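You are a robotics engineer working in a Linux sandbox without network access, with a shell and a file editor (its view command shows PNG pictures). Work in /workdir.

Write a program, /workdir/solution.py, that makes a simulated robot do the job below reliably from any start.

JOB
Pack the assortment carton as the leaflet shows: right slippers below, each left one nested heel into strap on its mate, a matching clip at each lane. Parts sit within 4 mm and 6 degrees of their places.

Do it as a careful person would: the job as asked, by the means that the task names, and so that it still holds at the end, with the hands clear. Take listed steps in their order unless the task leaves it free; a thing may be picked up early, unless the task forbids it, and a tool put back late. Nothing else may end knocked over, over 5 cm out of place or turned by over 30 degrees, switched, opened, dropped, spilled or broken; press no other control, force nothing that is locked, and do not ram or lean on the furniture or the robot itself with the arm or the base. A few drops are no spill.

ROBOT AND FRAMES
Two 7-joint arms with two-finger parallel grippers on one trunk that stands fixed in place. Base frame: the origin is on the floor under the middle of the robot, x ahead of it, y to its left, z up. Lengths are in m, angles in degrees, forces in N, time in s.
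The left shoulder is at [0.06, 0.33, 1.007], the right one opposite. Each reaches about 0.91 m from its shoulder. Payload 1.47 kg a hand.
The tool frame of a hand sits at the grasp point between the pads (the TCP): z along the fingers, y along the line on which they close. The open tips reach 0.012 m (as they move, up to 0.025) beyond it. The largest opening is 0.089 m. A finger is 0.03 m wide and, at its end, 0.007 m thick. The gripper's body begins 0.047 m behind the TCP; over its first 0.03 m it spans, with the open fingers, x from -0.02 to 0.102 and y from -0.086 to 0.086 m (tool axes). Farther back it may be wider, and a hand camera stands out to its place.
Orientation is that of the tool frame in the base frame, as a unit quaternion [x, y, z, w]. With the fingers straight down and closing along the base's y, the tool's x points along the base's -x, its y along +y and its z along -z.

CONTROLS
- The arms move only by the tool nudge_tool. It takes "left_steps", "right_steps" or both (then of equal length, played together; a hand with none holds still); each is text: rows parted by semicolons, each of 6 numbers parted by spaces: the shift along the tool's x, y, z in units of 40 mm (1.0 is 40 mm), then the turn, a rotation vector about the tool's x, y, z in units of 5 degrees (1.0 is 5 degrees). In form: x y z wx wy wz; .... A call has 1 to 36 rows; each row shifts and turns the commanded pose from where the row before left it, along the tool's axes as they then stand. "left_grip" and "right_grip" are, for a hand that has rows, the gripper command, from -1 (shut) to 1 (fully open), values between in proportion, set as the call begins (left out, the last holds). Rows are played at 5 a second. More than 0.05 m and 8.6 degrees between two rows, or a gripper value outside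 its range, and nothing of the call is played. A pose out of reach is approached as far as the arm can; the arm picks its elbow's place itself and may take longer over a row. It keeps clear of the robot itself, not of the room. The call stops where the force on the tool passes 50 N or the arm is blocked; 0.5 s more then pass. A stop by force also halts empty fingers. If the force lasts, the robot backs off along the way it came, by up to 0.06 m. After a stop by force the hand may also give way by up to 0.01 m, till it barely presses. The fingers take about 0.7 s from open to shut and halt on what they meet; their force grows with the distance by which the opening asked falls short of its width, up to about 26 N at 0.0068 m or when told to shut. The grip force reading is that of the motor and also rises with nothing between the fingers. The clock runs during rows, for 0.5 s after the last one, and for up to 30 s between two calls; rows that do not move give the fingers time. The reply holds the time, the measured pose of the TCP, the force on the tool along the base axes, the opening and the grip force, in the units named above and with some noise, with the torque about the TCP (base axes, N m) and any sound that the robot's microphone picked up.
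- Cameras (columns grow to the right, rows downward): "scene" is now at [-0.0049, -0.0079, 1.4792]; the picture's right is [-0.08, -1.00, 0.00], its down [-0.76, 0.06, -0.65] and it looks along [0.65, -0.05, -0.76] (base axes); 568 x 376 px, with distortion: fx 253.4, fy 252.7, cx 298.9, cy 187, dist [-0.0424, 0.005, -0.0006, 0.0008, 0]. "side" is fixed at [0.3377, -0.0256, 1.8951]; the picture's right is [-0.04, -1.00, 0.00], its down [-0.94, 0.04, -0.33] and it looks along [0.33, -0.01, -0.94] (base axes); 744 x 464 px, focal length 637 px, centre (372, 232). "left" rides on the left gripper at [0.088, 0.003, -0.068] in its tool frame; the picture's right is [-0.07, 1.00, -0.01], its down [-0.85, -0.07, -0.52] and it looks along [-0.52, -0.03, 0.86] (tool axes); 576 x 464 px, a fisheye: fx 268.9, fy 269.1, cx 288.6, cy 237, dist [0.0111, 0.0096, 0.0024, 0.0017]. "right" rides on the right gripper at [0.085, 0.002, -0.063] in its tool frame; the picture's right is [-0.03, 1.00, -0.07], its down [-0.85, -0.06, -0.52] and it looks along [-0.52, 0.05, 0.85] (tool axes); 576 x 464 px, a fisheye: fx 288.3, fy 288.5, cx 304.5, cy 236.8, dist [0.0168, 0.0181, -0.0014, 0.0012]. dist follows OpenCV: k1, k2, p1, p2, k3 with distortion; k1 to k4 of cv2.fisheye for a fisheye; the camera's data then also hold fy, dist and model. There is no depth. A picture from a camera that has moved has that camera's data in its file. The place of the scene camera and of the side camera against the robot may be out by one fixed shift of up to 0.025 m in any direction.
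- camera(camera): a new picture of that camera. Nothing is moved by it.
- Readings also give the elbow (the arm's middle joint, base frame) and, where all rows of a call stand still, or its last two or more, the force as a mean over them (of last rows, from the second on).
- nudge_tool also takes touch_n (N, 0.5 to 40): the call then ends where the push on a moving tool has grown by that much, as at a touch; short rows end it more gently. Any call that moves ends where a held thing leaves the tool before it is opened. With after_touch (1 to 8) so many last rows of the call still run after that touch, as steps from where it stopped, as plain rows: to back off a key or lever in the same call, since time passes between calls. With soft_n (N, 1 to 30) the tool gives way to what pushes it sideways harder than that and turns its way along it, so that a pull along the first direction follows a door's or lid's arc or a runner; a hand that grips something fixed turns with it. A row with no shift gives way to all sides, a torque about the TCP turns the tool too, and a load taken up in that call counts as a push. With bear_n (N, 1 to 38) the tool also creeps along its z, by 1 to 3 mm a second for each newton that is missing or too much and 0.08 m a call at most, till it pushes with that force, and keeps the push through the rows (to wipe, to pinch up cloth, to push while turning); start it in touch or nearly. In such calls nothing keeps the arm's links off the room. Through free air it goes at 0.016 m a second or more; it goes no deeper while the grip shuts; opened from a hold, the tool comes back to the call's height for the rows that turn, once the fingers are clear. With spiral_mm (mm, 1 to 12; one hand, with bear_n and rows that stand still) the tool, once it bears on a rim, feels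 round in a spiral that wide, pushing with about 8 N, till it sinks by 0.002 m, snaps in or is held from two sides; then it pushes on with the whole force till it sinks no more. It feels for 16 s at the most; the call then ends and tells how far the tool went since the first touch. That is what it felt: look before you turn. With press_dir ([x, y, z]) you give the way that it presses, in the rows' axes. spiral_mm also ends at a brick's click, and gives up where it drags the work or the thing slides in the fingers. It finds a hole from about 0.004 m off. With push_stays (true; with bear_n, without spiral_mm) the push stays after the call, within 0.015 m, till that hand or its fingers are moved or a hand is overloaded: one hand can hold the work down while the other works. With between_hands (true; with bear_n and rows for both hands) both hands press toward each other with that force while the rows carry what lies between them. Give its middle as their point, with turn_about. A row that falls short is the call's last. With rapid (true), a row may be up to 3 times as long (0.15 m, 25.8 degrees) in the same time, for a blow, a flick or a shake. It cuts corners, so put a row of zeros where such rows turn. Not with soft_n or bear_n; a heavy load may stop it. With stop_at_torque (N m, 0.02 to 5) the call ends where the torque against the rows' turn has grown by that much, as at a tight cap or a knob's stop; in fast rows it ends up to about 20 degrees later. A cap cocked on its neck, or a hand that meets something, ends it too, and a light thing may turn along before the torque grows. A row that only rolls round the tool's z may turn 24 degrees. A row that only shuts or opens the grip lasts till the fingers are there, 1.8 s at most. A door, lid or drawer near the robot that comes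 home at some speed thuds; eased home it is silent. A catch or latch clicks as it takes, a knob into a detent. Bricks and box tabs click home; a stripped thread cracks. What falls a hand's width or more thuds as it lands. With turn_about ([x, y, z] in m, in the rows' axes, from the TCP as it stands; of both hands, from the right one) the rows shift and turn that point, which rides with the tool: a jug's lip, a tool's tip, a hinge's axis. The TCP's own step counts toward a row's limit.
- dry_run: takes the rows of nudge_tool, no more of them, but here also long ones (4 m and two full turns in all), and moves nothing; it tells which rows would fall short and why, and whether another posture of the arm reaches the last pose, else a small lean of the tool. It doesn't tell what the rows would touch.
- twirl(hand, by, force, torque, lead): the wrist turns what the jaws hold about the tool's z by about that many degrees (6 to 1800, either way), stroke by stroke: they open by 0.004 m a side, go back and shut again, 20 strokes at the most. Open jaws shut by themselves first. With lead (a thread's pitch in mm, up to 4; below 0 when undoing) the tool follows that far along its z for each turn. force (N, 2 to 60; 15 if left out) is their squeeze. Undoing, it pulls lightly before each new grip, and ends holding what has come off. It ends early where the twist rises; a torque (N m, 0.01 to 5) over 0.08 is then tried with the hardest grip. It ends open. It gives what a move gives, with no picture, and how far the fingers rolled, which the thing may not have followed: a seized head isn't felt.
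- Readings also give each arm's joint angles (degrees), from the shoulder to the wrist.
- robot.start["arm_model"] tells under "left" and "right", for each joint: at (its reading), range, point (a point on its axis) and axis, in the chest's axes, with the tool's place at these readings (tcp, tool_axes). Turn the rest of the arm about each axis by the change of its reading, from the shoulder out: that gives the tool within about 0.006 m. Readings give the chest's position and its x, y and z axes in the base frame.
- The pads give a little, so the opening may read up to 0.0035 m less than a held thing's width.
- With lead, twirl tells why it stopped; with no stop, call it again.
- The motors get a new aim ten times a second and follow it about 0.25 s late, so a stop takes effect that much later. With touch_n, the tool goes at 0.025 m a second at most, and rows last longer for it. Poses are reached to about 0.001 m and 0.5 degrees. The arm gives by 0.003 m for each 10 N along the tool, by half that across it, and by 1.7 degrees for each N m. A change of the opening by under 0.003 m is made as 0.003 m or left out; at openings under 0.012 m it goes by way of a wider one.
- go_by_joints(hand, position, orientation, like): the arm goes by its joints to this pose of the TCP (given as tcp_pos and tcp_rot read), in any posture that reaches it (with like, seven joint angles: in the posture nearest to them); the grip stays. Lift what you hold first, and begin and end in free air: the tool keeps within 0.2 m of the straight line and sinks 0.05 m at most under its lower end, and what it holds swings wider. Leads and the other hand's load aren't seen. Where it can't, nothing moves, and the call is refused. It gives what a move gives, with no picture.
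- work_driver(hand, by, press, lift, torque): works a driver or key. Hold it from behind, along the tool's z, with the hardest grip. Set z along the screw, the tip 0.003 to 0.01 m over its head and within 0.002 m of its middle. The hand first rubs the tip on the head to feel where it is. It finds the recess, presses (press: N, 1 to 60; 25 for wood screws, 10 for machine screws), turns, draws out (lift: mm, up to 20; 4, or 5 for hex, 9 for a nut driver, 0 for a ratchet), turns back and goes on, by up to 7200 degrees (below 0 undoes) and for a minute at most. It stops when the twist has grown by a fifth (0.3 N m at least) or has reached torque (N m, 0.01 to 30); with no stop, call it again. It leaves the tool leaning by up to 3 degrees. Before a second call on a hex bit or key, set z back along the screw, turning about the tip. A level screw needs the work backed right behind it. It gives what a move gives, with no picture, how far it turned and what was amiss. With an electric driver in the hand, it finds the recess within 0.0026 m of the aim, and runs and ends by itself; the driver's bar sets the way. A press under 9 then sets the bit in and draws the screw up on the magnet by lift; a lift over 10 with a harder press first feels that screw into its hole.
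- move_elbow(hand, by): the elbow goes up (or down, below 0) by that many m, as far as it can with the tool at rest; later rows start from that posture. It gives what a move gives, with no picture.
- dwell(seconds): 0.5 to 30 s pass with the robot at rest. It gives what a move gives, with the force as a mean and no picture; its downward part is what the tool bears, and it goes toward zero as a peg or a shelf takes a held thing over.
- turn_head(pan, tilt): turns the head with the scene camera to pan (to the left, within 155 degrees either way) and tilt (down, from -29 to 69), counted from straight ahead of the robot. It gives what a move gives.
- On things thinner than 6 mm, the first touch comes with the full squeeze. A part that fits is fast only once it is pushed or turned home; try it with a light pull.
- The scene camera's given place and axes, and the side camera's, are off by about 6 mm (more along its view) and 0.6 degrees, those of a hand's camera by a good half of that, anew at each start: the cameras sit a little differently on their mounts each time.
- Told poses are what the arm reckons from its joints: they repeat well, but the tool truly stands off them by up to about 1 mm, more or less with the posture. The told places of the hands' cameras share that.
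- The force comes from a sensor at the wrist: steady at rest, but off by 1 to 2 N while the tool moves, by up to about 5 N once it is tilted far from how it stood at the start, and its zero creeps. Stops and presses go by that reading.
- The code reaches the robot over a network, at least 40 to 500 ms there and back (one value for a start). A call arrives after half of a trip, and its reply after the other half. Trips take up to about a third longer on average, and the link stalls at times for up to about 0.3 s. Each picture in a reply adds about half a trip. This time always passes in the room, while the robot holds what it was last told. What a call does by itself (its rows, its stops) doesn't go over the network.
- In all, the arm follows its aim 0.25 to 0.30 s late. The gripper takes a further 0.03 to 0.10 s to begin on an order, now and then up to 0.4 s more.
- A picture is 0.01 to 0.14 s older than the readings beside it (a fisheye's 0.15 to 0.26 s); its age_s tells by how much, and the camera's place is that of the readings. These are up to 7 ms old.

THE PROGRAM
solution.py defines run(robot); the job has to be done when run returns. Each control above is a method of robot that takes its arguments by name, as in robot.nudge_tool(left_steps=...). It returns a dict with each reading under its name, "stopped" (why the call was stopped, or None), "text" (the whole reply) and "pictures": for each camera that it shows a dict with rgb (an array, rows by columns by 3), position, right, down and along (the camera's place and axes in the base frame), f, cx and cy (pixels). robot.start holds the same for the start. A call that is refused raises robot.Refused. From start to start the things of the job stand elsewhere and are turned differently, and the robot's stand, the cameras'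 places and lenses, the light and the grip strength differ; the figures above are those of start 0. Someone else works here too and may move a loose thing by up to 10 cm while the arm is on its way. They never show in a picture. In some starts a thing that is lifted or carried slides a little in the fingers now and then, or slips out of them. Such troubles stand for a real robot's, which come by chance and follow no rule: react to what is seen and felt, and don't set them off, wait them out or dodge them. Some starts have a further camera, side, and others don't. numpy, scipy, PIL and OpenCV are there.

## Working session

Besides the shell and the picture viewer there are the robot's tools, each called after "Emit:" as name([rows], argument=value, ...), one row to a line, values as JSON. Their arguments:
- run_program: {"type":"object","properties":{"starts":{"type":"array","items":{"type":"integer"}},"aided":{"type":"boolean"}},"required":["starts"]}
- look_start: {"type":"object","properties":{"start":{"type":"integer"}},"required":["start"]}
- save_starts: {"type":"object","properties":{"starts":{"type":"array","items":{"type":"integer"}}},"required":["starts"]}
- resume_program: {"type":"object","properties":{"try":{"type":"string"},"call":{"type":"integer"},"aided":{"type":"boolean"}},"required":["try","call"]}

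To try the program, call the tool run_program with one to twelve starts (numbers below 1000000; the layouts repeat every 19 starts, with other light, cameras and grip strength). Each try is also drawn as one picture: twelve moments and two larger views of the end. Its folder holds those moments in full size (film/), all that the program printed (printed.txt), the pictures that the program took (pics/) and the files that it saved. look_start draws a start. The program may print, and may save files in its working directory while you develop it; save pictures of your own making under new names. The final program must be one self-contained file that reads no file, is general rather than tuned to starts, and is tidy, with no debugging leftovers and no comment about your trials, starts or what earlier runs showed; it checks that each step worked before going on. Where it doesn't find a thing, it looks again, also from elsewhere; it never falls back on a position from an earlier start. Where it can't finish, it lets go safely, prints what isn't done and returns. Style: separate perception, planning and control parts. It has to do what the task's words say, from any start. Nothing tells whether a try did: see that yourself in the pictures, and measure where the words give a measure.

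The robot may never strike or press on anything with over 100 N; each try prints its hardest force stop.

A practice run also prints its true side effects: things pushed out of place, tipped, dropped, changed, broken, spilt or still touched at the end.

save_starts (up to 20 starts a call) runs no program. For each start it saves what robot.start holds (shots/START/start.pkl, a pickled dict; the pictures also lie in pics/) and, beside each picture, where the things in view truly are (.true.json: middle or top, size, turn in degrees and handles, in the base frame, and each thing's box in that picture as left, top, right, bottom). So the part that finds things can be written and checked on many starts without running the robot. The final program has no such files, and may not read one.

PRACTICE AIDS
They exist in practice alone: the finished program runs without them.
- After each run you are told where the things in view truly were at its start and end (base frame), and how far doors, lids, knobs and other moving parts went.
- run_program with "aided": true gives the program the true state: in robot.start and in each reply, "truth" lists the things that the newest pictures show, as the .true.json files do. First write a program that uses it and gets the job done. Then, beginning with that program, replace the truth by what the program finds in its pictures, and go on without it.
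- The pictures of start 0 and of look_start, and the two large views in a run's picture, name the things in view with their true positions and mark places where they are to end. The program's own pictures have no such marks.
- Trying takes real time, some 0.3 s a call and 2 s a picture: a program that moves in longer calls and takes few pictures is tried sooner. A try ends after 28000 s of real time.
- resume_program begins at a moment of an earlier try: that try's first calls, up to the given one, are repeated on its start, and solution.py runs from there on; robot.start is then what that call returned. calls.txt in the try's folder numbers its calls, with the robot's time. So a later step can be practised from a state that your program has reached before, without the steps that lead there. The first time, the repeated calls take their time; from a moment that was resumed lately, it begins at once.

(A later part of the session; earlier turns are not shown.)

```bash
cd /workdir && sed -n 1,330p src/70_job.py
```

```text
class Packer:
    """Does the job, one part after the other, looking before and after each move."""

    def __init__(self, robot):
        self.arms = [Arm(robot, 'right'), Arm(robot, 'left')]
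        self.places = packing_list()
        self.bench = None
        self.tries, self.mishaps, self.touch_ups = (collections.Counter() for _ in range(3))
        self.due = []  # the places of the steps that have been begun

    # ---- getting about

    @property
    def cruise(self):
        """A height of the TCP at which an upright load clears the carton."""
        return self.bench.table + 155 if self.bench else 930

    def fly(self, arm, pose, grip=None):
        for other in self.arms:
            if other is not arm and not other.load:
                self.park(other)
        arm.fly(pose, self.cruise, grip)

    def park(self, arm):
        if np.linalg.norm(arm.pose.p - arm.rest.p) > 20:
            arm.fly(arm.rest, self.cruise)

    def straighten(self, arm):
        if arm.wound_up:
            with contextlib.suppress(Trouble):
                self.park(arm)
                arm.unwind(arm.rest)

    def rise(self, arm, by, **options):
        arm.go(arm.reach.nearest(arm.pose.shifted(Z * by)), **options)

    def nearest_arm(self, point):
        return min(self.arms, key=lambda arm: np.linalg.norm(point - arm.reach.shoulder))

    # ---- looking

    def look_at(self, arm, target, distance, heading, lean):
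        """Looks from the distance, or from farther off if the hand needs the room."""
        for farther in range(0, 150, 15):
            pose = arm.viewpoint(target, distance + farther, heading, lean)
            if not (self.bench and self.bench.leaflet) or clearance(self.bench, pose, WIDE) > 25:
                break
        self.fly(arm, pose, WIDE)
        return arm.look()

    def look_round(self, target, distance, sides, slant):
        """Views of the target from these bearings, each slanting off the vertical."""
        arm, views = self.nearest_arm(target), []
        self.straighten(arm)
        azimuth = arm.reach.azimuth(target)
        for side in sorted(wrap(vec(*sides) - azimuth)):
            heading = azimuth + np.clip(side, -90, 90)
            lean = 31 * toward(heading) - slant * toward(azimuth + side)
            views.append(self.look_at(arm, target, distance, heading, lean[:2]))
        return views

    def circle(self, arm, target):
        """Views of the target with the hand turned and leaning in many ways."""
        return [self.look_at(arm, target, distance, heading - 15 * arm.sign, (ahead, aside * arm.sign))
                for heading, ahead, aside, distance in ((80, 15, 0, 290), (40, 25, -20, 260), (0, 50, 0, 280),
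                                                        (0, 31, 0, 320), (-40, 25, 15, 260), (-80, 15, 0, 290))]

    def sound_floor(self, arm):
        """How much higher than expected the arm feels the floor of the empty carton."""
        touching = self.bench.carton.pose @ at_tips(Z * FLOOR * self.bench.scale, hand_rotation(-45 * arm.sign), 0)
        self.fly(arm, touching.shifted(Z * 100), 0)
        arm.feel(touching.shifted(Z * 7), 4)
        arm.feel(touching.shifted(-Z * 7), 2, 1)
        arm.wait(0.5)
        height = arm.pose.p[2] - touching.p[2]
        self.rise(arm, 100)
        return height if abs(height) < 4 else 0

    def calibrate(self):
        """Finds the carton, and by it the errors of each arm and of its camera, and how that tints the pictures."""
        aims, found = [vec(700, y, 800) for y in (-30, 120, -180)], []
        for arm in self.arms:
            for aim in aims:
                views = self.circle(arm, aim)
                carton, mount_error = find_carton(views)
                note('found', carton.pose.p, '%.2f %.4f %.2f' % (carton.pose.yaw, carton.scale, carton.match))  #dev
                if carton.match > 0.55:
                    break
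            else:
                raise Trouble('the carton was not found')
            found.append((carton, [view.corrected(mount_error) for view in views]))
            aims.insert(0, carton.at(0, 0, CARTON_SIZE[2]))
        self.bench = Bench(agreed_carton(found))
        for arm, (_, views) in zip(self.arms, found):
            carton = self.bench.carton.moved(self.bench.carton.pose.shifted(Z * self.sound_floor(arm)))
            carton, views = fit(carton, views, MOUNT_AND_OFFSET, reaches=(4, 3, 2, 2))
            note('offset', self.bench.carton.pose.p - carton.pose.p, '%.2f' % carton.match)  #dev
            arm.correct(self.bench.carton.pose.p - carton.pose.p, views[0].told.inverse @ views[0].pose)
            arm.cast = tint_of(carton, views, carton.boxes())

    def read_leaflet(self):
        views = []
        for arm, y, distance in itertools.product(self.arms, (-100, 50, -220), (290, 350)):
            target = self.bench.carton.at(225, y + distance - 320, 85)
            views.append(self.look_at(arm, target, distance, 0, (55, 0)))
            if self.bench.take_leaflet(views):
                return
        raise Trouble('the leaflet could not be read')

    def survey(self, area, attempt=0):
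        """Finds the parts on one side of the carton. Each further attempt looks from elsewhere."""
        arm, middle = self.arms[area > 0], self.bench.carton.pose.p
        dx, dy = ((0, 0), (-50, 50), (50, -40), (0, 110))[attempt % 4]
        views = [self.look_at(arm, middle + (x + dx, area * (y + dy), 0), 310, 0, (lean, 0))
                 for x, y, lean in ((90, 260, 31), (90, 420, 31), (-80, 420, 22), (-80, 260, 22))]
        low, high = sorted((middle[1] + area * 120, middle[1] + area * 620))
        self.bench.take_stock(views, area, (middle[0] - 240, low), (middle[0] + 320, high))
        note('survey', area, *['\n    %s %.2f %s %s' % (name(p), p.match, p.pose.p.round(), versus(p, *views)) for p in self.bench.parts if self.bench.area_of(p) == area])  #dev

    def foot_down(self, divider):
        """A lying divider, with its foot on the side where close looks at its ends show the corners cut off."""
        arm, evidence = self.nearest_arm(divider.middle), 0
        for end in (-1, 1):
            target = divider.at(end * (DIVIDER_SIZE[0] / 2 - 10), 0, DIVIDER_SIZE[2] / 2)
            evidence += chamfer_evidence(divider, self.look_at(arm, target, 85, 0, (31, 0)), self.bench.boxes())
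        return divider.rolled_over(X) if evidence < 0 else divider

    def search(self, guess, bearing_offset):
        """Looks for a missing part round the guessed place, then closely at what resembles it. Returns it, or None."""
        bench = self.bench
        guess = guess.moved(guess.pose.shifted(Z * min(0, bench.table + 66 - guess.middle[2])))
        views = self.look_round(np.r_[guess.middle[:2], bench.table + 20], 290, vec(0, 120, 240) + bearing_offset, 20)
        bench.review(guess, views)
        for likely in distinct(bench.candidates(guess, views, 190), 3, 50, 180):
            sides = likely.pose.yaw + vec(0, 90, 180, 270)
            slant = 55 if guess.shape is CLIP and bench.area_of(likely) else 30
            closer = self.look_round(likely.middle, 150 + 0.3 * guess.shape.size.max(), sides, slant)
            for thing in distinct(bench.candidates(likely, closer, 90), 3):
                if part := bench.confirmed(thing, closer):
                    return self.foot_down(part) if part.shape is DIVIDER and part.pose.tilt > 50 else part
        return None

    def recover(self, part, attempt):
        """Searches for a missing part where it was last known to be, and from there on over the whole table."""
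        grid = [part.moved(Pose(self.bench.carton.at(x, y, 0))) for x in (-95, 95) for y in range(-475, 476, 190)]
        grid.sort(key=lambda guess: np.linalg.norm(guess.middle - part.middle))
        found = next(filter(None, (self.search(guess, 40 * attempt) for guess in [part] + grid)), None)
        self.bench.missing.remove(part)
        self.bench.parts += [found] if found else []
        return found

    def look_into_carton(self, arm, x, y, aside=0):
        views = [self.look_at(arm, self.bench.carton.at(x, y, 40), distance, self.bench.carton.pose.yaw, lean)
                 for distance, lean in ((220, (11, aside * arm.sign)), (235, (37, -aside * arm.sign)))]
        self.bench.track_carton(views, 3)
        return views

    def follow(self, part, views, radius=3):
        if not self.bench.track(part, views, radius):
            raise Trouble('the part is not where it should be')

    # ---- taking and letting go

    def take(self, arm, part, grasp):
        """Closes the fingers on the part, after a last look at it."""
        def before_part(by):
            hand = part.pose @ grasp.local
            return arm.reach.nearest(hand.shifted(way_out(hand) * by))
        for _ in range(3):
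            expected = part.pose.p
            self.fly(arm, before_part(110), WIDE)
            views = [arm.look()]
            self.follow(part, views)
            if np.linalg.norm(part.pose.p - expected) < 8:
                break
        if part.shape in SLIPPERS and self.bench.of_other_colour(part, views):
            raise Trouble('the slipper belongs to another lane')
        hand = part.pose @ grasp.local
        if arm.reach.slack(hand) < 2:
            raise Trouble('the part is out of reach')
        arm.go(before_part(65), grip=grasp.entry, settle=3)
        if arm.feel(hand, 4) > 3.5:
            self.bench.blocked.append(hand)
            raise Trouble('the fingers met something on their way down')
        if grasp.shut:
            arm.grip(grasp.width)
        arm.grip(grasp.shut)
        note('grip', 'w%.1f/%.0f' % (arm.opening, arm.squeeze), arm.joints.round(), 'twist %.0f slack %.0f' % (arm.reach.twist(hand), arm.reach.slack(hand)))  #dev
        if not arm.holds(grasp):
            self.bench.blocked.append(hand)
            arm.grip(grasp.entry)
            raise Trouble('the fingers did not find the part')
        lag = arm.pose.inverse(hand.p) * (1, 0, 1)
        arm.load, arm.held, arm.grasp, arm.taken_at = part, grasp.local.inverse.shifted(lag), grasp, hand

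    def check_load(self, arm):
        """Looks at the carton below the load and, if the load is a slipper, at how it has sagged or slid."""
        view, load = arm.look(), arm.load
        load.pose = view.hand @ arm.held
        note('load', name(load), 'w%.1f/%.0f' % (arm.opening, arm.squeeze), 'assumed', versus(load, view), 'own t%.0f' % load.pose.tilt)  #dev
        if load.shape in SLIPPERS:
            found = fit_held(load, view, arm.grasp.width)
            note(' seen m%.2f' % found.match, (found.middle - load.middle) @ load.pose.R, rv(load.pose.R.T @ found.pose.R), versus(found, view), 'own t%.0f' % found.pose.tilt)  #dev
            if found.match > SEEN:
                load.pose, arm.held = found.pose, view.hand.inverse @ found.pose
        if not self.bench.area_of(load):
            self.bench.track_carton([view], 2)

    def hover(self, arm, goal, height):
        """Lifts the load and brings it over its goal, with its origin at this height above the table."""
        self.rise(arm, 70, step=12)
        hand = self.bench.carton.pose @ goal.shifted(Z * (height - goal.p[2])) @ arm.held.inverse
        self.fly(arm, arm.reach.nearest(hand))
        self.check_load(arm)

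    def bring(self, arm, pose, force, step=4):
        """Feels the load's way to the pose. Returns how far it stayed short."""
        return arm.feel(arm.reach.eased(pose @ arm.held.inverse), force, step)

    def release(self, arm, pose, opening=None):
        """Lets go of the load, which should then rest at the pose."""
        arm.load.pose, arm.load = pose, None
        if arm.grasp.shut:
            arm.grip(arm.grasp.width - 3)
        arm.grip(opening or arm.grasp.entry)

    def withdraw(self, arm, by=65):
        """Takes the open fingers up and off a part, along their pads."""
        arm.go(arm.reach.nearest(arm.pose.shifted(way_out(arm.pose) * by)), step=12)

    def lower(self, arm, pose):
        """Lowers the load until it is at the pose or rests on something not far above it."""
        self.bring(arm, pose.shifted(Z * (arm.load.pose.p[2] - pose.p[2] - 8)), 4)
        if self.bring(arm, pose, 4) > (10 if arm.load.shape in SLIPPERS else 35):
            raise Trouble('the part met something on its way down')

    def put_back(self, arm):
        """Returns the load to where it was taken."""
        if arm.wound_up and arm.load.lowest > self.bench.table + CARTON_SIZE[2]:
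            arm.unwind(arm.reach.nearest(Pose(arm.pose.p + Z * 130, hand_rotation(0))))
        self.fly(arm, arm.reach.nearest(arm.taken_at.shifted(Z * 75)))
        arm.feel(arm.taken_at, 5)
        self.release(arm, arm.taken_at @ arm.grasp.local.inverse)
        self.withdraw(arm)

    def shift(self, arm, place, goal):
        """Slides the load a little way over what it rests on, or presses it home."""
        pose, soft = self.bench.carton.pose @ goal, arm.load.shape in SLIPPERS
        self.bring(arm, pose.shifted(Z * (2 if soft else 0)), 6 if soft else 25, 3)
        self.bring(arm, pose.shifted(Z * (1 if soft else -6)), 4 if soft else 35, 2)
        self.release(arm, pose)
        self.withdraw(arm)

    def lay_aside(self, arm, place, goal):
        """Lays the load on the table. As it may topple there, it has to be found anew."""
        part, pose = arm.load, self.bench.carton.pose @ goal
        self.hover(arm, goal, goal.p[2] + 60)
        self.bring(arm, pose, 3)
        self.release(arm, pose)
        self.withdraw(arm)
        self.bench.mislay(part)

    def rake(self, arm, part, press, goal):
        """Draws the part along under the shut fingers. As it may lag or swing, it has to be found anew."""
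        self.fly(arm, arm.reach.nearest((part.pose @ press.local).shifted(Z * 110)), WIDE)
        self.follow(part, [arm.look()])
        hand = part.pose @ press.local
        arm.go(arm.reach.nearest(hand.shifted(Z * 65)), grip=0, settle=3)
        if arm.feel(hand.shifted(-Z * 12), 3) < 20:
            arm.wipe((self.bench.carton.pose @ goal @ press.local).shifted(arm.pose.p - hand.p), 4)
        else:
            self.bench.blocked.append(hand)
        self.rise(arm, 70)
        self.bench.mislay(part)

    def unnest(self, arm, place, goal):
        """Draws a left slipper out from under its mate's strap and lays it aside."""
        self.bring(arm, arm.load.pose @ Pose((0, 14, 2)), 4)
        self.lay_aside(arm, place, goal)

    def hand_over(self, arm, goal, onward):
        """Holds the load out, and lets go of it once the other hand has it."""
        self.hover(arm, goal, goal.p[2])
        self.take(onward.arm, arm.load, onward.grasp)
        onward.arm.taken_at = self.bench.carton.pose @ onward.goal @ onward.grasp.local
        self.release(arm, arm.load.pose)
        self.withdraw(arm)
        self.park(arm)

    # ---- the leaflet's steps

    def put_end_piece(self, arm, place, goal):
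        """It is as long as the carton is wide, so it goes in askew and is turned square in a loose grip."""
        bench = self.bench
        self.hover(arm, goal, 90)
        self.lower(arm, bench.carton.pose @ goal)
        square = bench.carton.pose @ Pose(goal.p, yaw=place.yaw)
        self.release(arm, square, arm.opening + 4.5)
        arm.feel(square @ arm.grasp.local, 8)
        arm.grip(0)
        arm.grip(arm.grasp.entry)
        self.withdraw(arm)

    def pull_end_piece(self, arm, part, place):
        """Pulls it to the near wall between open fingers, low down so that it stays upright."""
        bench, frame = self.bench, self.bench.carton.pose
        floor, half = FLOOR * bench.scale, END_PIECE_SIZE[1] * bench.scale / 2

        def pulling(x):
            return frame @ at_tips(vec(x + half + 15, 0, floor + 3), hand_rotation(0), 70)
        start = pulling(frame.inverse(part.pose.p)[0] + 8)
        self.fly(arm, arm.reach.nearest(start.shifted(Z * 85)), 70)
        if arm.feel(start, 4) < 4:
            arm.feel(pulling(place.point[0] * bench.scale - 3), 5)
            part.pose = place.pose(bench)
        arm.go(arm.pose.shifted(frame.R @ X * 8))
        self.rise(arm, 80)

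    def push_end_piece(self, arm, part, place):
        """Pushes it to the far wall, low down: most of the way between open fingers, the rest with shut ones."""
        bench, frame = self.bench, self.bench.carton.pose
        floor, half = FLOOR * bench.scale, END_PIECE_SIZE[1] * bench.scale / 2
        now, end = frame.inverse(part.pose.p)[0], place.point[0] * bench.scale

        def pushing(x, lean, opening=0):
            """The upper edge of the lower fingertip, or of both shut tips, touches the piece."""
            edge = vec(x - half, 0, floor + (3 + 7 * sin(lean) if opening else 1.5 + 14 * sin(lean)))
            tips = edge + vec(cos(lean), 0, sin(lean)) * (opening / 2 if opening else -7)
```

```bash
cd /workdir && sed -n 331,660p src/70_job.py
```

```text
            return frame @ at_tips(tips, hand_rotation(-90 * arm.sign, (lean, 0)), opening)
        lean = next((a for a in range(15, 45, 2) if arm.reach.covers(pushing(end + 4, a))), 45)
        cage = 2 * half * cos(lean) + END_PIECE_SIZE[2] * sin(lean) + 7
        if now < end - 50:
            start = pushing(now - 4, 0 if arm.reach.covers(pushing(now, 0, cage).shifted(Z * 75)) else 10, cage)
            self.fly(arm, start.shifted(Z * 75), cage)
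            if arm.feel(start, 4) > 3:
                raise Trouble('the fingers met something on their way down')
            arm.feel(pushing(now + 15, lean, cage), 5)
            now = end + 2 * half - (cage + 13) * cos(lean) - 3
            short = arm.feel(pushing(now, lean, cage), 5)
            part.pose = place.pose(bench, ((now - short - end) / bench.scale, 0, 0))
            arm.go(arm.pose @ Pose(-Z * 55), step=10)
            if short > 5:
                return
            arm.grip(0)
        else:
            self.fly(arm, pushing(now - 6, lean) @ Pose(-Z * 100), 0)
        arm.feel(pushing(now - 6, lean) @ Pose(-Z * 45), 4)
        if arm.feel(pushing(now - 6, lean), 4) < 3:
            arm.feel(pushing(end + 3, lean), 5)
            part.pose = place.pose(bench)
        arm.go(arm.pose @ Pose(-Z * 30), step=10)
        self.rise(arm, 80)

    def put_divider(self, arm, place, goal):
        bench = self.bench
        self.hover(arm, goal, 85)
        for along in (0, 3, -3, 6, -6, 10, -10):
            pose = bench.carton.pose @ goal.shifted(X * along)
            self.bring(arm, pose.shifted(Z * (75 if along == 0 else 62)), 6)
            if self.bring(arm, pose, 7, 3) < 33:
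                break
        else:
            raise Trouble('the divider did not go into its grooves')
        self.bring(arm, pose.shifted(-Z * 4), 15, 2)
        self.release(arm, bench.carton.pose @ goal)
        self.withdraw(arm, 50)

    def put_slipper(self, arm, place, goal):
        self.hover(arm, goal, 88)
        self.lower(arm, self.bench.carton.pose @ goal)
        self.release(arm, self.bench.carton.pose @ toe_up(goal, -goal.tilt))
        self.withdraw(arm)

    def push_slipper(self, arm, part, place):
        """Pushes a right slipper along its lane by its strap's rear edge, steering it with two fingers by sight."""
        bench, edge = self.bench, vec(-0.7, STRAP_REAR * self.bench.scale, 29)

        def pushing(lean):
            behind = (15 - (44 * bench.scale - edge[2]) * sin(lean)) / cos(lean)
            return at_tips(edge - Y * behind, hand_rotation(90, (0, lean)), 14)
        run_up = part.pose @ Pose(-Y * 12)
        contact = next((pushing(lean) for lean in range(20, 40, 2)
                        if all(arm.reach.covers(pose @ pushing(lean)) for pose in (run_up, place.pose(bench)))),
                       pushing(40))
        self.fly(arm, arm.reach.nearest((run_up @ contact).shifted(Z * 70)), 14)
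        if arm.feel(run_up @ contact, 4) > 4:
            raise Trouble('the fingers met something on their way down')
        arm.feel(part.pose @ contact, 4)
        drift = Pose()
        for back in (32, 14, 4):
            if (place.point - bench.local(part.pose.p))[0] > back + 4:
                aim = part.pose = place.pose(bench, (-back, 0, 0))
                arm.feel(aim @ drift.inverse @ contact, 5)
                if bench.track(part, [arm.look()]):
                    drift = drift @ aim.inverse @ part.pose
                    drift = Pose(np.clip(drift.p, -2.5, 2.5) * (1, 1, 0), yaw=np.clip(drift.yaw, -6, 6))
                    note(' drift', (aim.inverse @ part.pose).p[:2], '%.1f' % (aim.inverse @ part.pose).yaw, drift.p[:2], '%.1f' % drift.yaw)  #dev
        part.pose = place.pose(bench, (0, -0.2, 0), -1.2)  # its mate's heel will turn it the other way
        arm.feel(part.pose @ drift.inverse @ contact, 5)
        arm.go(arm.pose.shifted(-12 * part.pose.R[:, 1]), step=6)
        self.rise(arm, 70)

    def pull_slipper(self, arm, part, place):
        """Pulls a right slipper back by its strap's front edge, so that it can be pushed anew."""
        bench = self.bench
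        contact = at_tips(vec(0, STRAP_FRONT, 22) * bench.scale + (0, 15, 7.5), hand_rotation(90, (0, 30)), 20)
        room = 35 * bench.scale - 29.5 - (bench.local(part.pose.p) - place.point)[0]
        start = arm.reach.eased(part.pose @ Pose(Y * min(3, room)) @ contact)
        self.fly(arm, arm.reach.nearest((start @ Pose(-Z * 32)).shifted(Z * 40)), 20)
        arm.feel(start @ Pose(-Z * 32), 4)
        if arm.feel(start, 4) > 10:
            raise Trouble('the fingers met something on their way down')
        part.pose = place.pose(bench, (-48, 0, 0))
        arm.feel(place.pose(bench, (-50, 0, 0), -3) @ contact, 5)
        self.rise(arm, 70)

    def nest_slipper(self, arm, place, goal):
        """Heel down it passes behind its mate's strap and slides under it. Once it lies, a light pinch centres it."""
        def tipped(back, up, angle):
            return toe_up(place.pose(self.bench, (-back, 0, up) - SPRING_BACK), angle)
        self.hover(arm, goal.shifted(-X * 15), 88)
        self.bring(arm, tipped(15, 48, 10), 4)
        for step in ((15, 3, 10), (10, 0, 10), (0, 0, 4), (0, 0.5, 0.5)):
            if self.bring(arm, tipped(*step), 4, 3) > 4:
                self.bring(arm, tipped(20, 6, 10), 4)
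                raise Trouble('the slipper met something on its way in')
        self.release(arm, place.pose(self.bench), arm.grasp.width + 5)
        arm.grip(arm.grasp.width - 2)
        arm.grip(arm.grasp.entry)
        self.withdraw(arm)

    def put_clip(self, arm, place, goal):
        bench = self.bench
        route = clip_route(bench, arm.load, goal)
        arm.go(*(arm.reach.nearest(pose @ arm.held.inverse) for pose in route), step=22, settle=3)
        self.check_load(arm)
        for across in (0, 2, -2, 4, -4):
            pose = bench.carton.pose @ goal.shifted(X * across)
            self.bring(arm, pose.shifted(Z * 26), 6)
            if self.bring(arm, pose.shifted(-Z * 4), 16, 2) < 9:
                break
        else:
            raise Trouble('the clip did not go over the wall')
        self.release(arm, bench.carton.pose @ goal)
        self.withdraw(arm, 50)

    # ---- the job

    def part_for(self, place):
        """The part for this place: the nearest that is in no other place. One that lies fallen on the table waits."""
        bench = self.bench
        free = [part for part in bench.parts if place.takes(part)
                and not any(other.holds(bench, part, ROUGHLY) for other in self.places if other is not place)]
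        return min(free, default=None,
                   key=lambda part: (part.pose.tilt > 15 and bench.area_of(part) != 0, place.error(bench, part)[0]))

    def cover_of(self, place):
        """The left slipper that lies over a right slipper's place, or None."""
        upper = [other for other in self.places if other.shape is LEFT_SLIPPER and other.lane == place.lane]
        covered = place.shape is RIGHT_SLIPPER and upper[0].filled(self.bench, ROUGHLY)
        return self.part_for(upper[0]) if covered else None

    def options(self, place, part):
        """Carries for the part, each with the way to end it, in the order of preference."""
        bench, arms = self.bench, self.arms
        put = {END_PIECE: self.put_end_piece, DIVIDER: self.put_divider, RIGHT_SLIPPER: self.put_slipper,
               LEFT_SLIPPER: self.nest_slipper, CLIP: self.put_clip}[part.shape]
        if not place.takes(part):
            yield righting_carry(bench, arms, part, -3), self.unnest
            return
        if place.holds(bench, part, ROUGHLY) or part.shape is RIGHT_SLIPPER and in_line(bench, part, place):
            grasps = grasps_for(part, pitches=(13, 9, 5, 0))
            yield best_carry(bench, arms, part, grasps, seats(bench, part, place), 0, limit=90), self.shift
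        yield direct_carry(bench, arms, part, place), put
        if part.shape in SLIPPERS:
            yield staging_carry(bench, arms, part, place), self.put_slipper
            if bench.area_of(part) and part.pose.tilt < 5:
                yield raking_carry(bench, arms, part, grasps_for(part) + grasps_for(part, TOE_SPAN)), None
        elif part.shape.lit:
            yield handover_carry(bench, arms, part, place), put
        yield righting_carry(bench, arms, part, 0), self.lay_aside
        yield raking_carry(bench, arms, part, [*pinches_for(bench, part), *grasps_for(part)]), None
        yield righting_carry(bench, arms, part, -3), self.lay_aside

    def carry(self, place, part):
        """Carries the part to its place or a stage toward it. Returns the arm that had it last."""
        bench = self.bench
        carry, put = next((option for option in self.options(place, part) if option[0]), (None, None))
        if not carry:
            bench.blocked.clear()
            raise Trouble('no hand can take the part')
        note('carry', carry.arm.side, put.__name__ if put else 'rake', 'HANDOVER' * bool(carry.onward), 'lean %.0f' % carry.grasp.lean, 'w%.0f gcost %.0f cost %.0f' % (carry.grasp.width, carry.grasp.cost, carry.cost), carry.goal.p.round(), round(carry.goal.yaw), 't%.0f' % carry.goal.tilt)  #dev
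        if not put:
            self.rake(carry.arm, part, carry.grasp, carry.goal)
            return carry.arm
        self.take(carry.arm, part, carry.grasp)
        if carry.onward:
            self.hand_over(carry.arm, carry.goal, carry.onward)
            carry = carry.onward
        try:
            put(carry.arm, place, carry.goal)
        finally:
            if carry.arm.load:
                bench.blocked.append(bench.carton.pose @ carry.goal @ carry.grasp.local)
        return carry.arm

    def advance(self, place, part):
        """Does the next thing that brings the part to its place, and looks at the outcome."""
        bench = self.bench
        arm = self.nearest_arm(place.pose(bench).p)
        self.touch_ups[place] += place.holds(bench, part, ROUGHLY)
        if wants_pull(bench, part, place):
            self.pull_slipper(arm, part, place)
        elif not wants_push(bench, part, place):
            arm = self.carry(place, part)
        elif part.shape is END_PIECE:
            (self.push_end_piece if place.point[0] > 0 else self.pull_end_piece)(arm, part, place)
        else:
            self.push_slipper(arm, part, place)
        if part in bench.parts and not bench.area_of(part):
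            self.check(arm, place, part)

    def check(self, arm, place, part):
        """Looks at a part in the carton, and at its mate, which it may have moved."""
        bench = self.bench
        x, y, _ = bench.local(part.pose.p)
        views = self.look_into_carton(arm, 0.5 * x, y)
        for mate in bench.parts:
            if {mate.shape, part.shape} == set(SLIPPERS) and mate.lane == part.lane and not bench.area_of(mate):
                bench.track(part, views, 5)
                bench.track(mate, views, 5)
                note('mate', bench.local(mate.pose.p) - place.point * (-1, 1, 1), '%.1f' % wrap(mate.pose.yaw - place.pose(bench).yaw, 180))  #dev
        self.follow(part, views, 5)
        note('at', bench.local(part.pose.p) - place.point, '%.1f' % wrap(part.pose.yaw - place.pose(bench).yaw, part.shape.period))  #dev

    def inspect(self):
        """Looks over everything in the carton. What is not seen where it should be counts as missing."""
        bench = self.bench
        for arm in self.arms:
            views = self.look_into_carton(arm, -30, arm.sign * LANE_PITCH, 12)
            for part in bench.parts[:]:
                if not bench.area_of(part) and arm.sign * bench.local(part.pose.p)[1] > -10 * arm.sign:
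                    if part.shape.lit: note('present', name(part), '%.2f' % match_of(part, views, bench.boxes(part)))  #dev
                    unmoved = part.shape.lit and match_of(part, views, bench.boxes(part)) > 0.25
                    if not unmoved and not bench.track(part, views):
                        bench.mislay(part)

    def free_hands(self):
        """Gets both hands empty and up."""
        for arm in self.arms:
            for _ in range(3):
                try:
                    if arm.load:
                        self.put_back(arm)
                    elif arm.pose.p[2] < self.cruise - 30:
                        self.withdraw(arm)
                    break
                except Trouble:
                    note('TROUBLE again', __import__('sys').exc_info()[1])  #dev
                    continue

    def look_for(self, place):
        """Searches for a part that has gone missing. If none has, but the place has no part, takes stock anew."""
        bench, attempt = self.bench, self.mishaps[place]
        if lost := next(filter(place.takes, bench.missing), None):
            self.mishaps[place] += 3 * (not self.recover(lost, attempt))
            return
        for area in (-1, 1):
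            self.survey(area, self.tries[place])
        if not self.part_for(place):
            bench.missing.append(Thing(place.shape, place.pose(bench), bench.scale, lane=place.lane))

    def work_on(self, place):
        """Takes one step toward filling the place. After a mishap, the part has to be found anew."""
        for arm in self.arms:
            self.straighten(arm)
        part = None if any(map(place.takes, self.bench.missing)) else self.cover_of(place) or self.part_for(place)
        self.tries[place] += 1
        try:
            if part:
                self.advance(place, part)
            else:
                self.look_for(place)
        except Trouble:
            note('TROUBLE', __import__('sys').exc_info()[1])  #dev
            self.mishaps[place] += 1
            self.free_hands()
            self.bench.mislay(part)

    def done(self, place):
        """Whether the place is filled. The more often it has been touched up, the less neatness will do."""
        tolerances = (NEATLY, WELL_ENOUGH, WELL_ENOUGH, AS_ASKED, AS_ASKED, AS_ASKED, ROUGHLY)
        if not place.filled(self.bench, tolerances[min(self.touch_ups[place], len(tolerances) - 1)]):
            return False
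        self.touch_ups[place] = max(self.touch_ups[place], 1)
        return True

    def next_place(self):
        """A place of the first unfinished step. One that keeps failing gives way to the others of its step."""
        unfilled = [place for place in self.due if not self.done(place)]
        step = [place for place in unfilled if place.shape is unfilled[0].shape]
        place = min(step, key=lambda place: self.mishaps[place] // 5, default=None)
        if place and (self.tries[place] >= 36 or self.mishaps[place] >= 9):
            raise Trouble(f'the {place.name} could not be brought into its place')
        return place

    def do_step(self, shape):
        """Fills the places for one kind of part. After a mishap, and after the last step, all is looked over."""
        self.due += [place for place in self.places if place.shape is shape]
        for _ in range(3):
            mishaps = sum(self.mishaps.values())
            while place := self.next_place():
                note('==', place.name); snapshot(self)  #dev
                self.work_on(place)
            if shape is CLIP or sum(self.mishaps.values()) > mishaps:
                note('== inspect'); snapshot(self)  #dev
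                self.inspect()
            if not self.next_place():
                break

    def prepare(self):
        for arm in self.arms:
            arm.unwind(arm.rest)
        self.calibrate()
        self.read_leaflet()
        self.survey(-1)
        self.survey(1)

    def pack(self):
        for shape in dict.fromkeys(place.shape for place in self.places):
            self.do_step(shape)

    def leave(self):
        """Takes the hands clear of the work and tells what is not done."""
        self.free_hands()
        for arm in self.arms:
            with contextlib.suppress(Trouble):
                self.park(arm)
        undone = [place.name for place in self.places if not (self.bench and place.filled(self.bench, AS_ASKED))]
        print(f'Not in place: {", ".join(undone)}.' if undone else 'The carton is packed.')


def run(robot):
    robot = Spy(robot)  #dev
    packer = Packer(robot)
    try:
        packer.prepare()
        packer.pack()
    except Trouble as trouble:
        print(f'Stopped: {trouble}.')
    packer.leave()
    verdict(packer)  #dev
```

```bash
cd /workdir && cat src/60_arm.py
```

```text
# ======================================================================================================
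# Control
# ======================================================================================================


class Arm:
    """One arm with its gripper and its camera."""

    def __init__(self, robot, side):
        self.robot, self.side = robot, side
        self.sign = 1 if side == 'left' else -1
        self.reach = Reach(self.sign)
        self.rest = Pose((560, 520 * self.sign, 990), hand_rotation(20 * self.sign))
        self.offset, self.mount_error, self.cast = np.zeros(3), Pose(), np.zeros(2)
        self.load = self.held = self.grasp = self.taken_at = None  # `held` is the load's pose in the hand's frame
        self.wait(0.5)
        self.mount = self.pose.inverse @ self._picture().told

    def _call(self, control, **arguments):
        """Works one of the robot's controls and takes its readings. Returns why it stopped short, or None."""
        try:
            reply = control(**arguments)
        except self.robot.Refused as refusal:
            raise Trouble(f'the robot refused a move: {refusal}') from refusal

        def reading(name):
            return np.array(reply[f'{self.side}_{name}'], float)
        self.pose = Pose(1000 * reading('tcp_pos') + self.offset, Rotation.from_quat(reading('tcp_rot')).as_matrix())
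        self.opening, self.squeeze = 1000 * float(reading('grip_width')), float(reading('grasp_force'))
        self.joints = reading('joint angles')
        self.force = reading('contact_force'); heard(self, reply)  #dev
        return reply['stopped'] or ('it fell short' if 'out of reach' in reply['text'] else None)

    def _picture(self):
        return View(self.robot.camera(camera=self.side)['pictures'][self.side], self.pose, self.opening)

    def correct(self, offset, mount_error):
        """Takes in how far the hand and its camera stand off where they are told to be."""
        self.pose, self.offset, self.mount_error = self.pose.shifted(offset - self.offset), offset, mount_error

    def wait(self, seconds):
        self._call(self.robot.dwell, seconds=seconds)

    def look(self):
        view = self._picture()
        view.told = view.told.shifted(self.offset)
        view.hand, view.cast = view.told @ self.mount.inverse, self.cast
        keep(self, view)  #dev
        return view.corrected(self.mount_error)

    @property
    def wound_up(self):
        return abs(self.joints[2]) > 50 or abs(self.joints[4]) > 80 or self.joints[5] < 0

    def viewpoint(self, target, distance, heading, lean):
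        """The pose that aims the camera at the target; the hand leans out or in as far as the reach demands."""
        for extra in sorted(range(-39, 40, 3), key=abs):
            R = hand_rotation(heading, vec(*lean) + extra * self.reach.outward(target)[:2])
            pose = Pose(target - R @ self.mount((0, -0.1 * distance, distance)), R)
            if self.reach.slack(pose) > 15 and not self.reach.cramped(pose):
                break
        return self.reach.nearest(pose)

    def _path(self, poses, step, swing):
        """Poses along straight lines. The camera side never swings through the wrist's dead zone at the back."""
        path = []
        for start, end in zip((self.pose,) + poses, poses):
            h0, h1 = (self.reach.azimuth(pose.p) + self.reach.twist(pose) for pose in (start, end))
            l0, l1 = (heading_and_lean(pose.R)[1] for pose in (start, end))
            count = int(np.ceil(max(np.linalg.norm(end.p - start.p) / step,
                                    (abs(h1 - h0) + np.linalg.norm(l1 - l0)) / swing, 1)))
            path += [Pose(start.p + t * (end.p - start.p), hand_rotation(h0 + t * (h1 - h0), l0 + t * (l1 - l0)))
                     for t in np.arange(1, count + 1) / count]
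        return path

    def _play(self, path, grip=None, **options):
        """Plays the path. Returns why the robot stopped short, or None."""
        if grip is not None:
            options[f'{self.side}_grip'] = float(np.clip(2 * grip / WIDE - 1, -1, 1))
        while path:
            rows, start = [], self.pose
            for before, after in zip([start] + path, path[:36]):
                change = before.inverse @ after
                spin = Rotation.from_matrix(change.R).as_rotvec(degrees=True)
                rows.append(' '.join('%.5f' % value for value in np.r_[change.p / 40, spin / 5]))
            stopped = self._call(self.robot.nudge_tool, **{f'{self.side}_steps': '; '.join(rows)}, **options)
            slid = stopped and 'left the tool' in stopped
            if slid or self.load and not self.holds(self.grasp):
                self.wait(0.5)
            if self.load:
                self.load.pose = (self.pose if slid or self.holds(self.grasp) else start) @ self.held
                if not self.holds(self.grasp):
                    self.load = None
                    raise Trouble('the part has slipped out of the fingers')
            if not stopped:
                path = path[36:]
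            elif slid:
                gaps = [np.linalg.norm(pose.p - self.pose.p) + 3 * angle_of(pose.R.T @ self.pose.R) for pose in path]
                ahead = min(np.argmin(gaps[:36]) + 1, len(path) - 1)
                path = self._path((path[ahead],), 25, 7) + path[ahead + 1:]
            else:
                return stopped
        return None

    def go(self, *poses, step=35, swing=7, settle=0, grip=None):
        """Moves through free air."""
        path = self._path(poses, step, swing)
        stopped = self._play(path + path[-1:] * settle, grip)
        if stopped or np.linalg.norm(self.pose.p - poses[-1].p) > (4 if settle else 6): note('MISS', stopped, poses[-1].inverse(self.pose.p), self.joints.round())  #dev
        if stopped:
            raise Trouble(f'the {self.side} hand did not get where it was sent')
        if settle and np.linalg.norm(self.pose.p - poses[-1].p) > 2:
            self.wait(0.5)

    def feel(self, pose, force, step=4):
        """Moves toward the pose until the hand meets this force twice at one spot. Returns how far it stayed short."""
        short = np.inf
        for _ in range(4):
            stopped = self._play(self._path((pose,), step, 3), touch_n=force)
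            before, short = short, np.linalg.norm(pose.p - self.pose.p)
            if not stopped or before - short < 1.5:
                break
        if stopped or _ or short > 1.8: note('  felt', pose.inverse(self.pose.p), rv(pose.R.T @ self.pose.R), _, bool(stopped), 'F', self.force)  #dev
        return short

    def wipe(self, pose, force):
        """Moves toward the pose while it bears down with this force."""
        self._play([self.pose] * 3 + self._path((pose,), 4, 2), bear_n=force, press_dir=(-self.pose.R[2]).tolist(),
                   touch_n=force + 12)

    def grip(self, opening):
        """Opens or shuts the fingers until they are there or squeeze something."""
        for _ in range(3):
            self._play([self.pose] * 5, opening)
            if abs(self.opening - opening) < 3.5 or self.opening > opening and self.squeeze > 5:
                break

    def holds(self, grasp):
        return 0.4 * grasp.width < self.opening < grasp.width + 3 and self.squeeze > 1.2

    def fly(self, pose, height, grip=None):
        """Goes to the pose, crossing the table no lower than the height, or higher if the load hangs far down."""
        way = [pose]
        if self.load:
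            droop = max(step.p[2] - self.load.moved(step @ self.held).lowest
                        for step in [self.pose] + self._path((pose,), 100, 10))
            height += max(0, droop - 65)
        if np.linalg.norm((pose.p - self.pose.p)[:2]) > 12 or angle_of(pose.R.T @ self.pose.R) > 8:
            way = [self.reach.nearest(end.shifted(Z * (height - end.p[2])))
                   for end in (self.pose, pose) if end.p[2] < height - 1] + way
        self.go(*way, step=25 if self.load else 40, settle=3, grip=grip)

    def unwind(self, pose):
        """Goes to the pose in a plain posture, with the wrist far from its limits."""
        self._call(self.robot.go_by_joints, hand=self.side, position=(pose.p / 1000).tolist(),
                   orientation=Rotation.from_matrix(pose.R).as_quat().tolist(),
                   like=[20 * self.sign, 15, 0, 100, 0, 65, 0])
        self.wait(0.5)
        note('unwound', pose.inverse(self.pose.p), self.joints.round())  #dev
```

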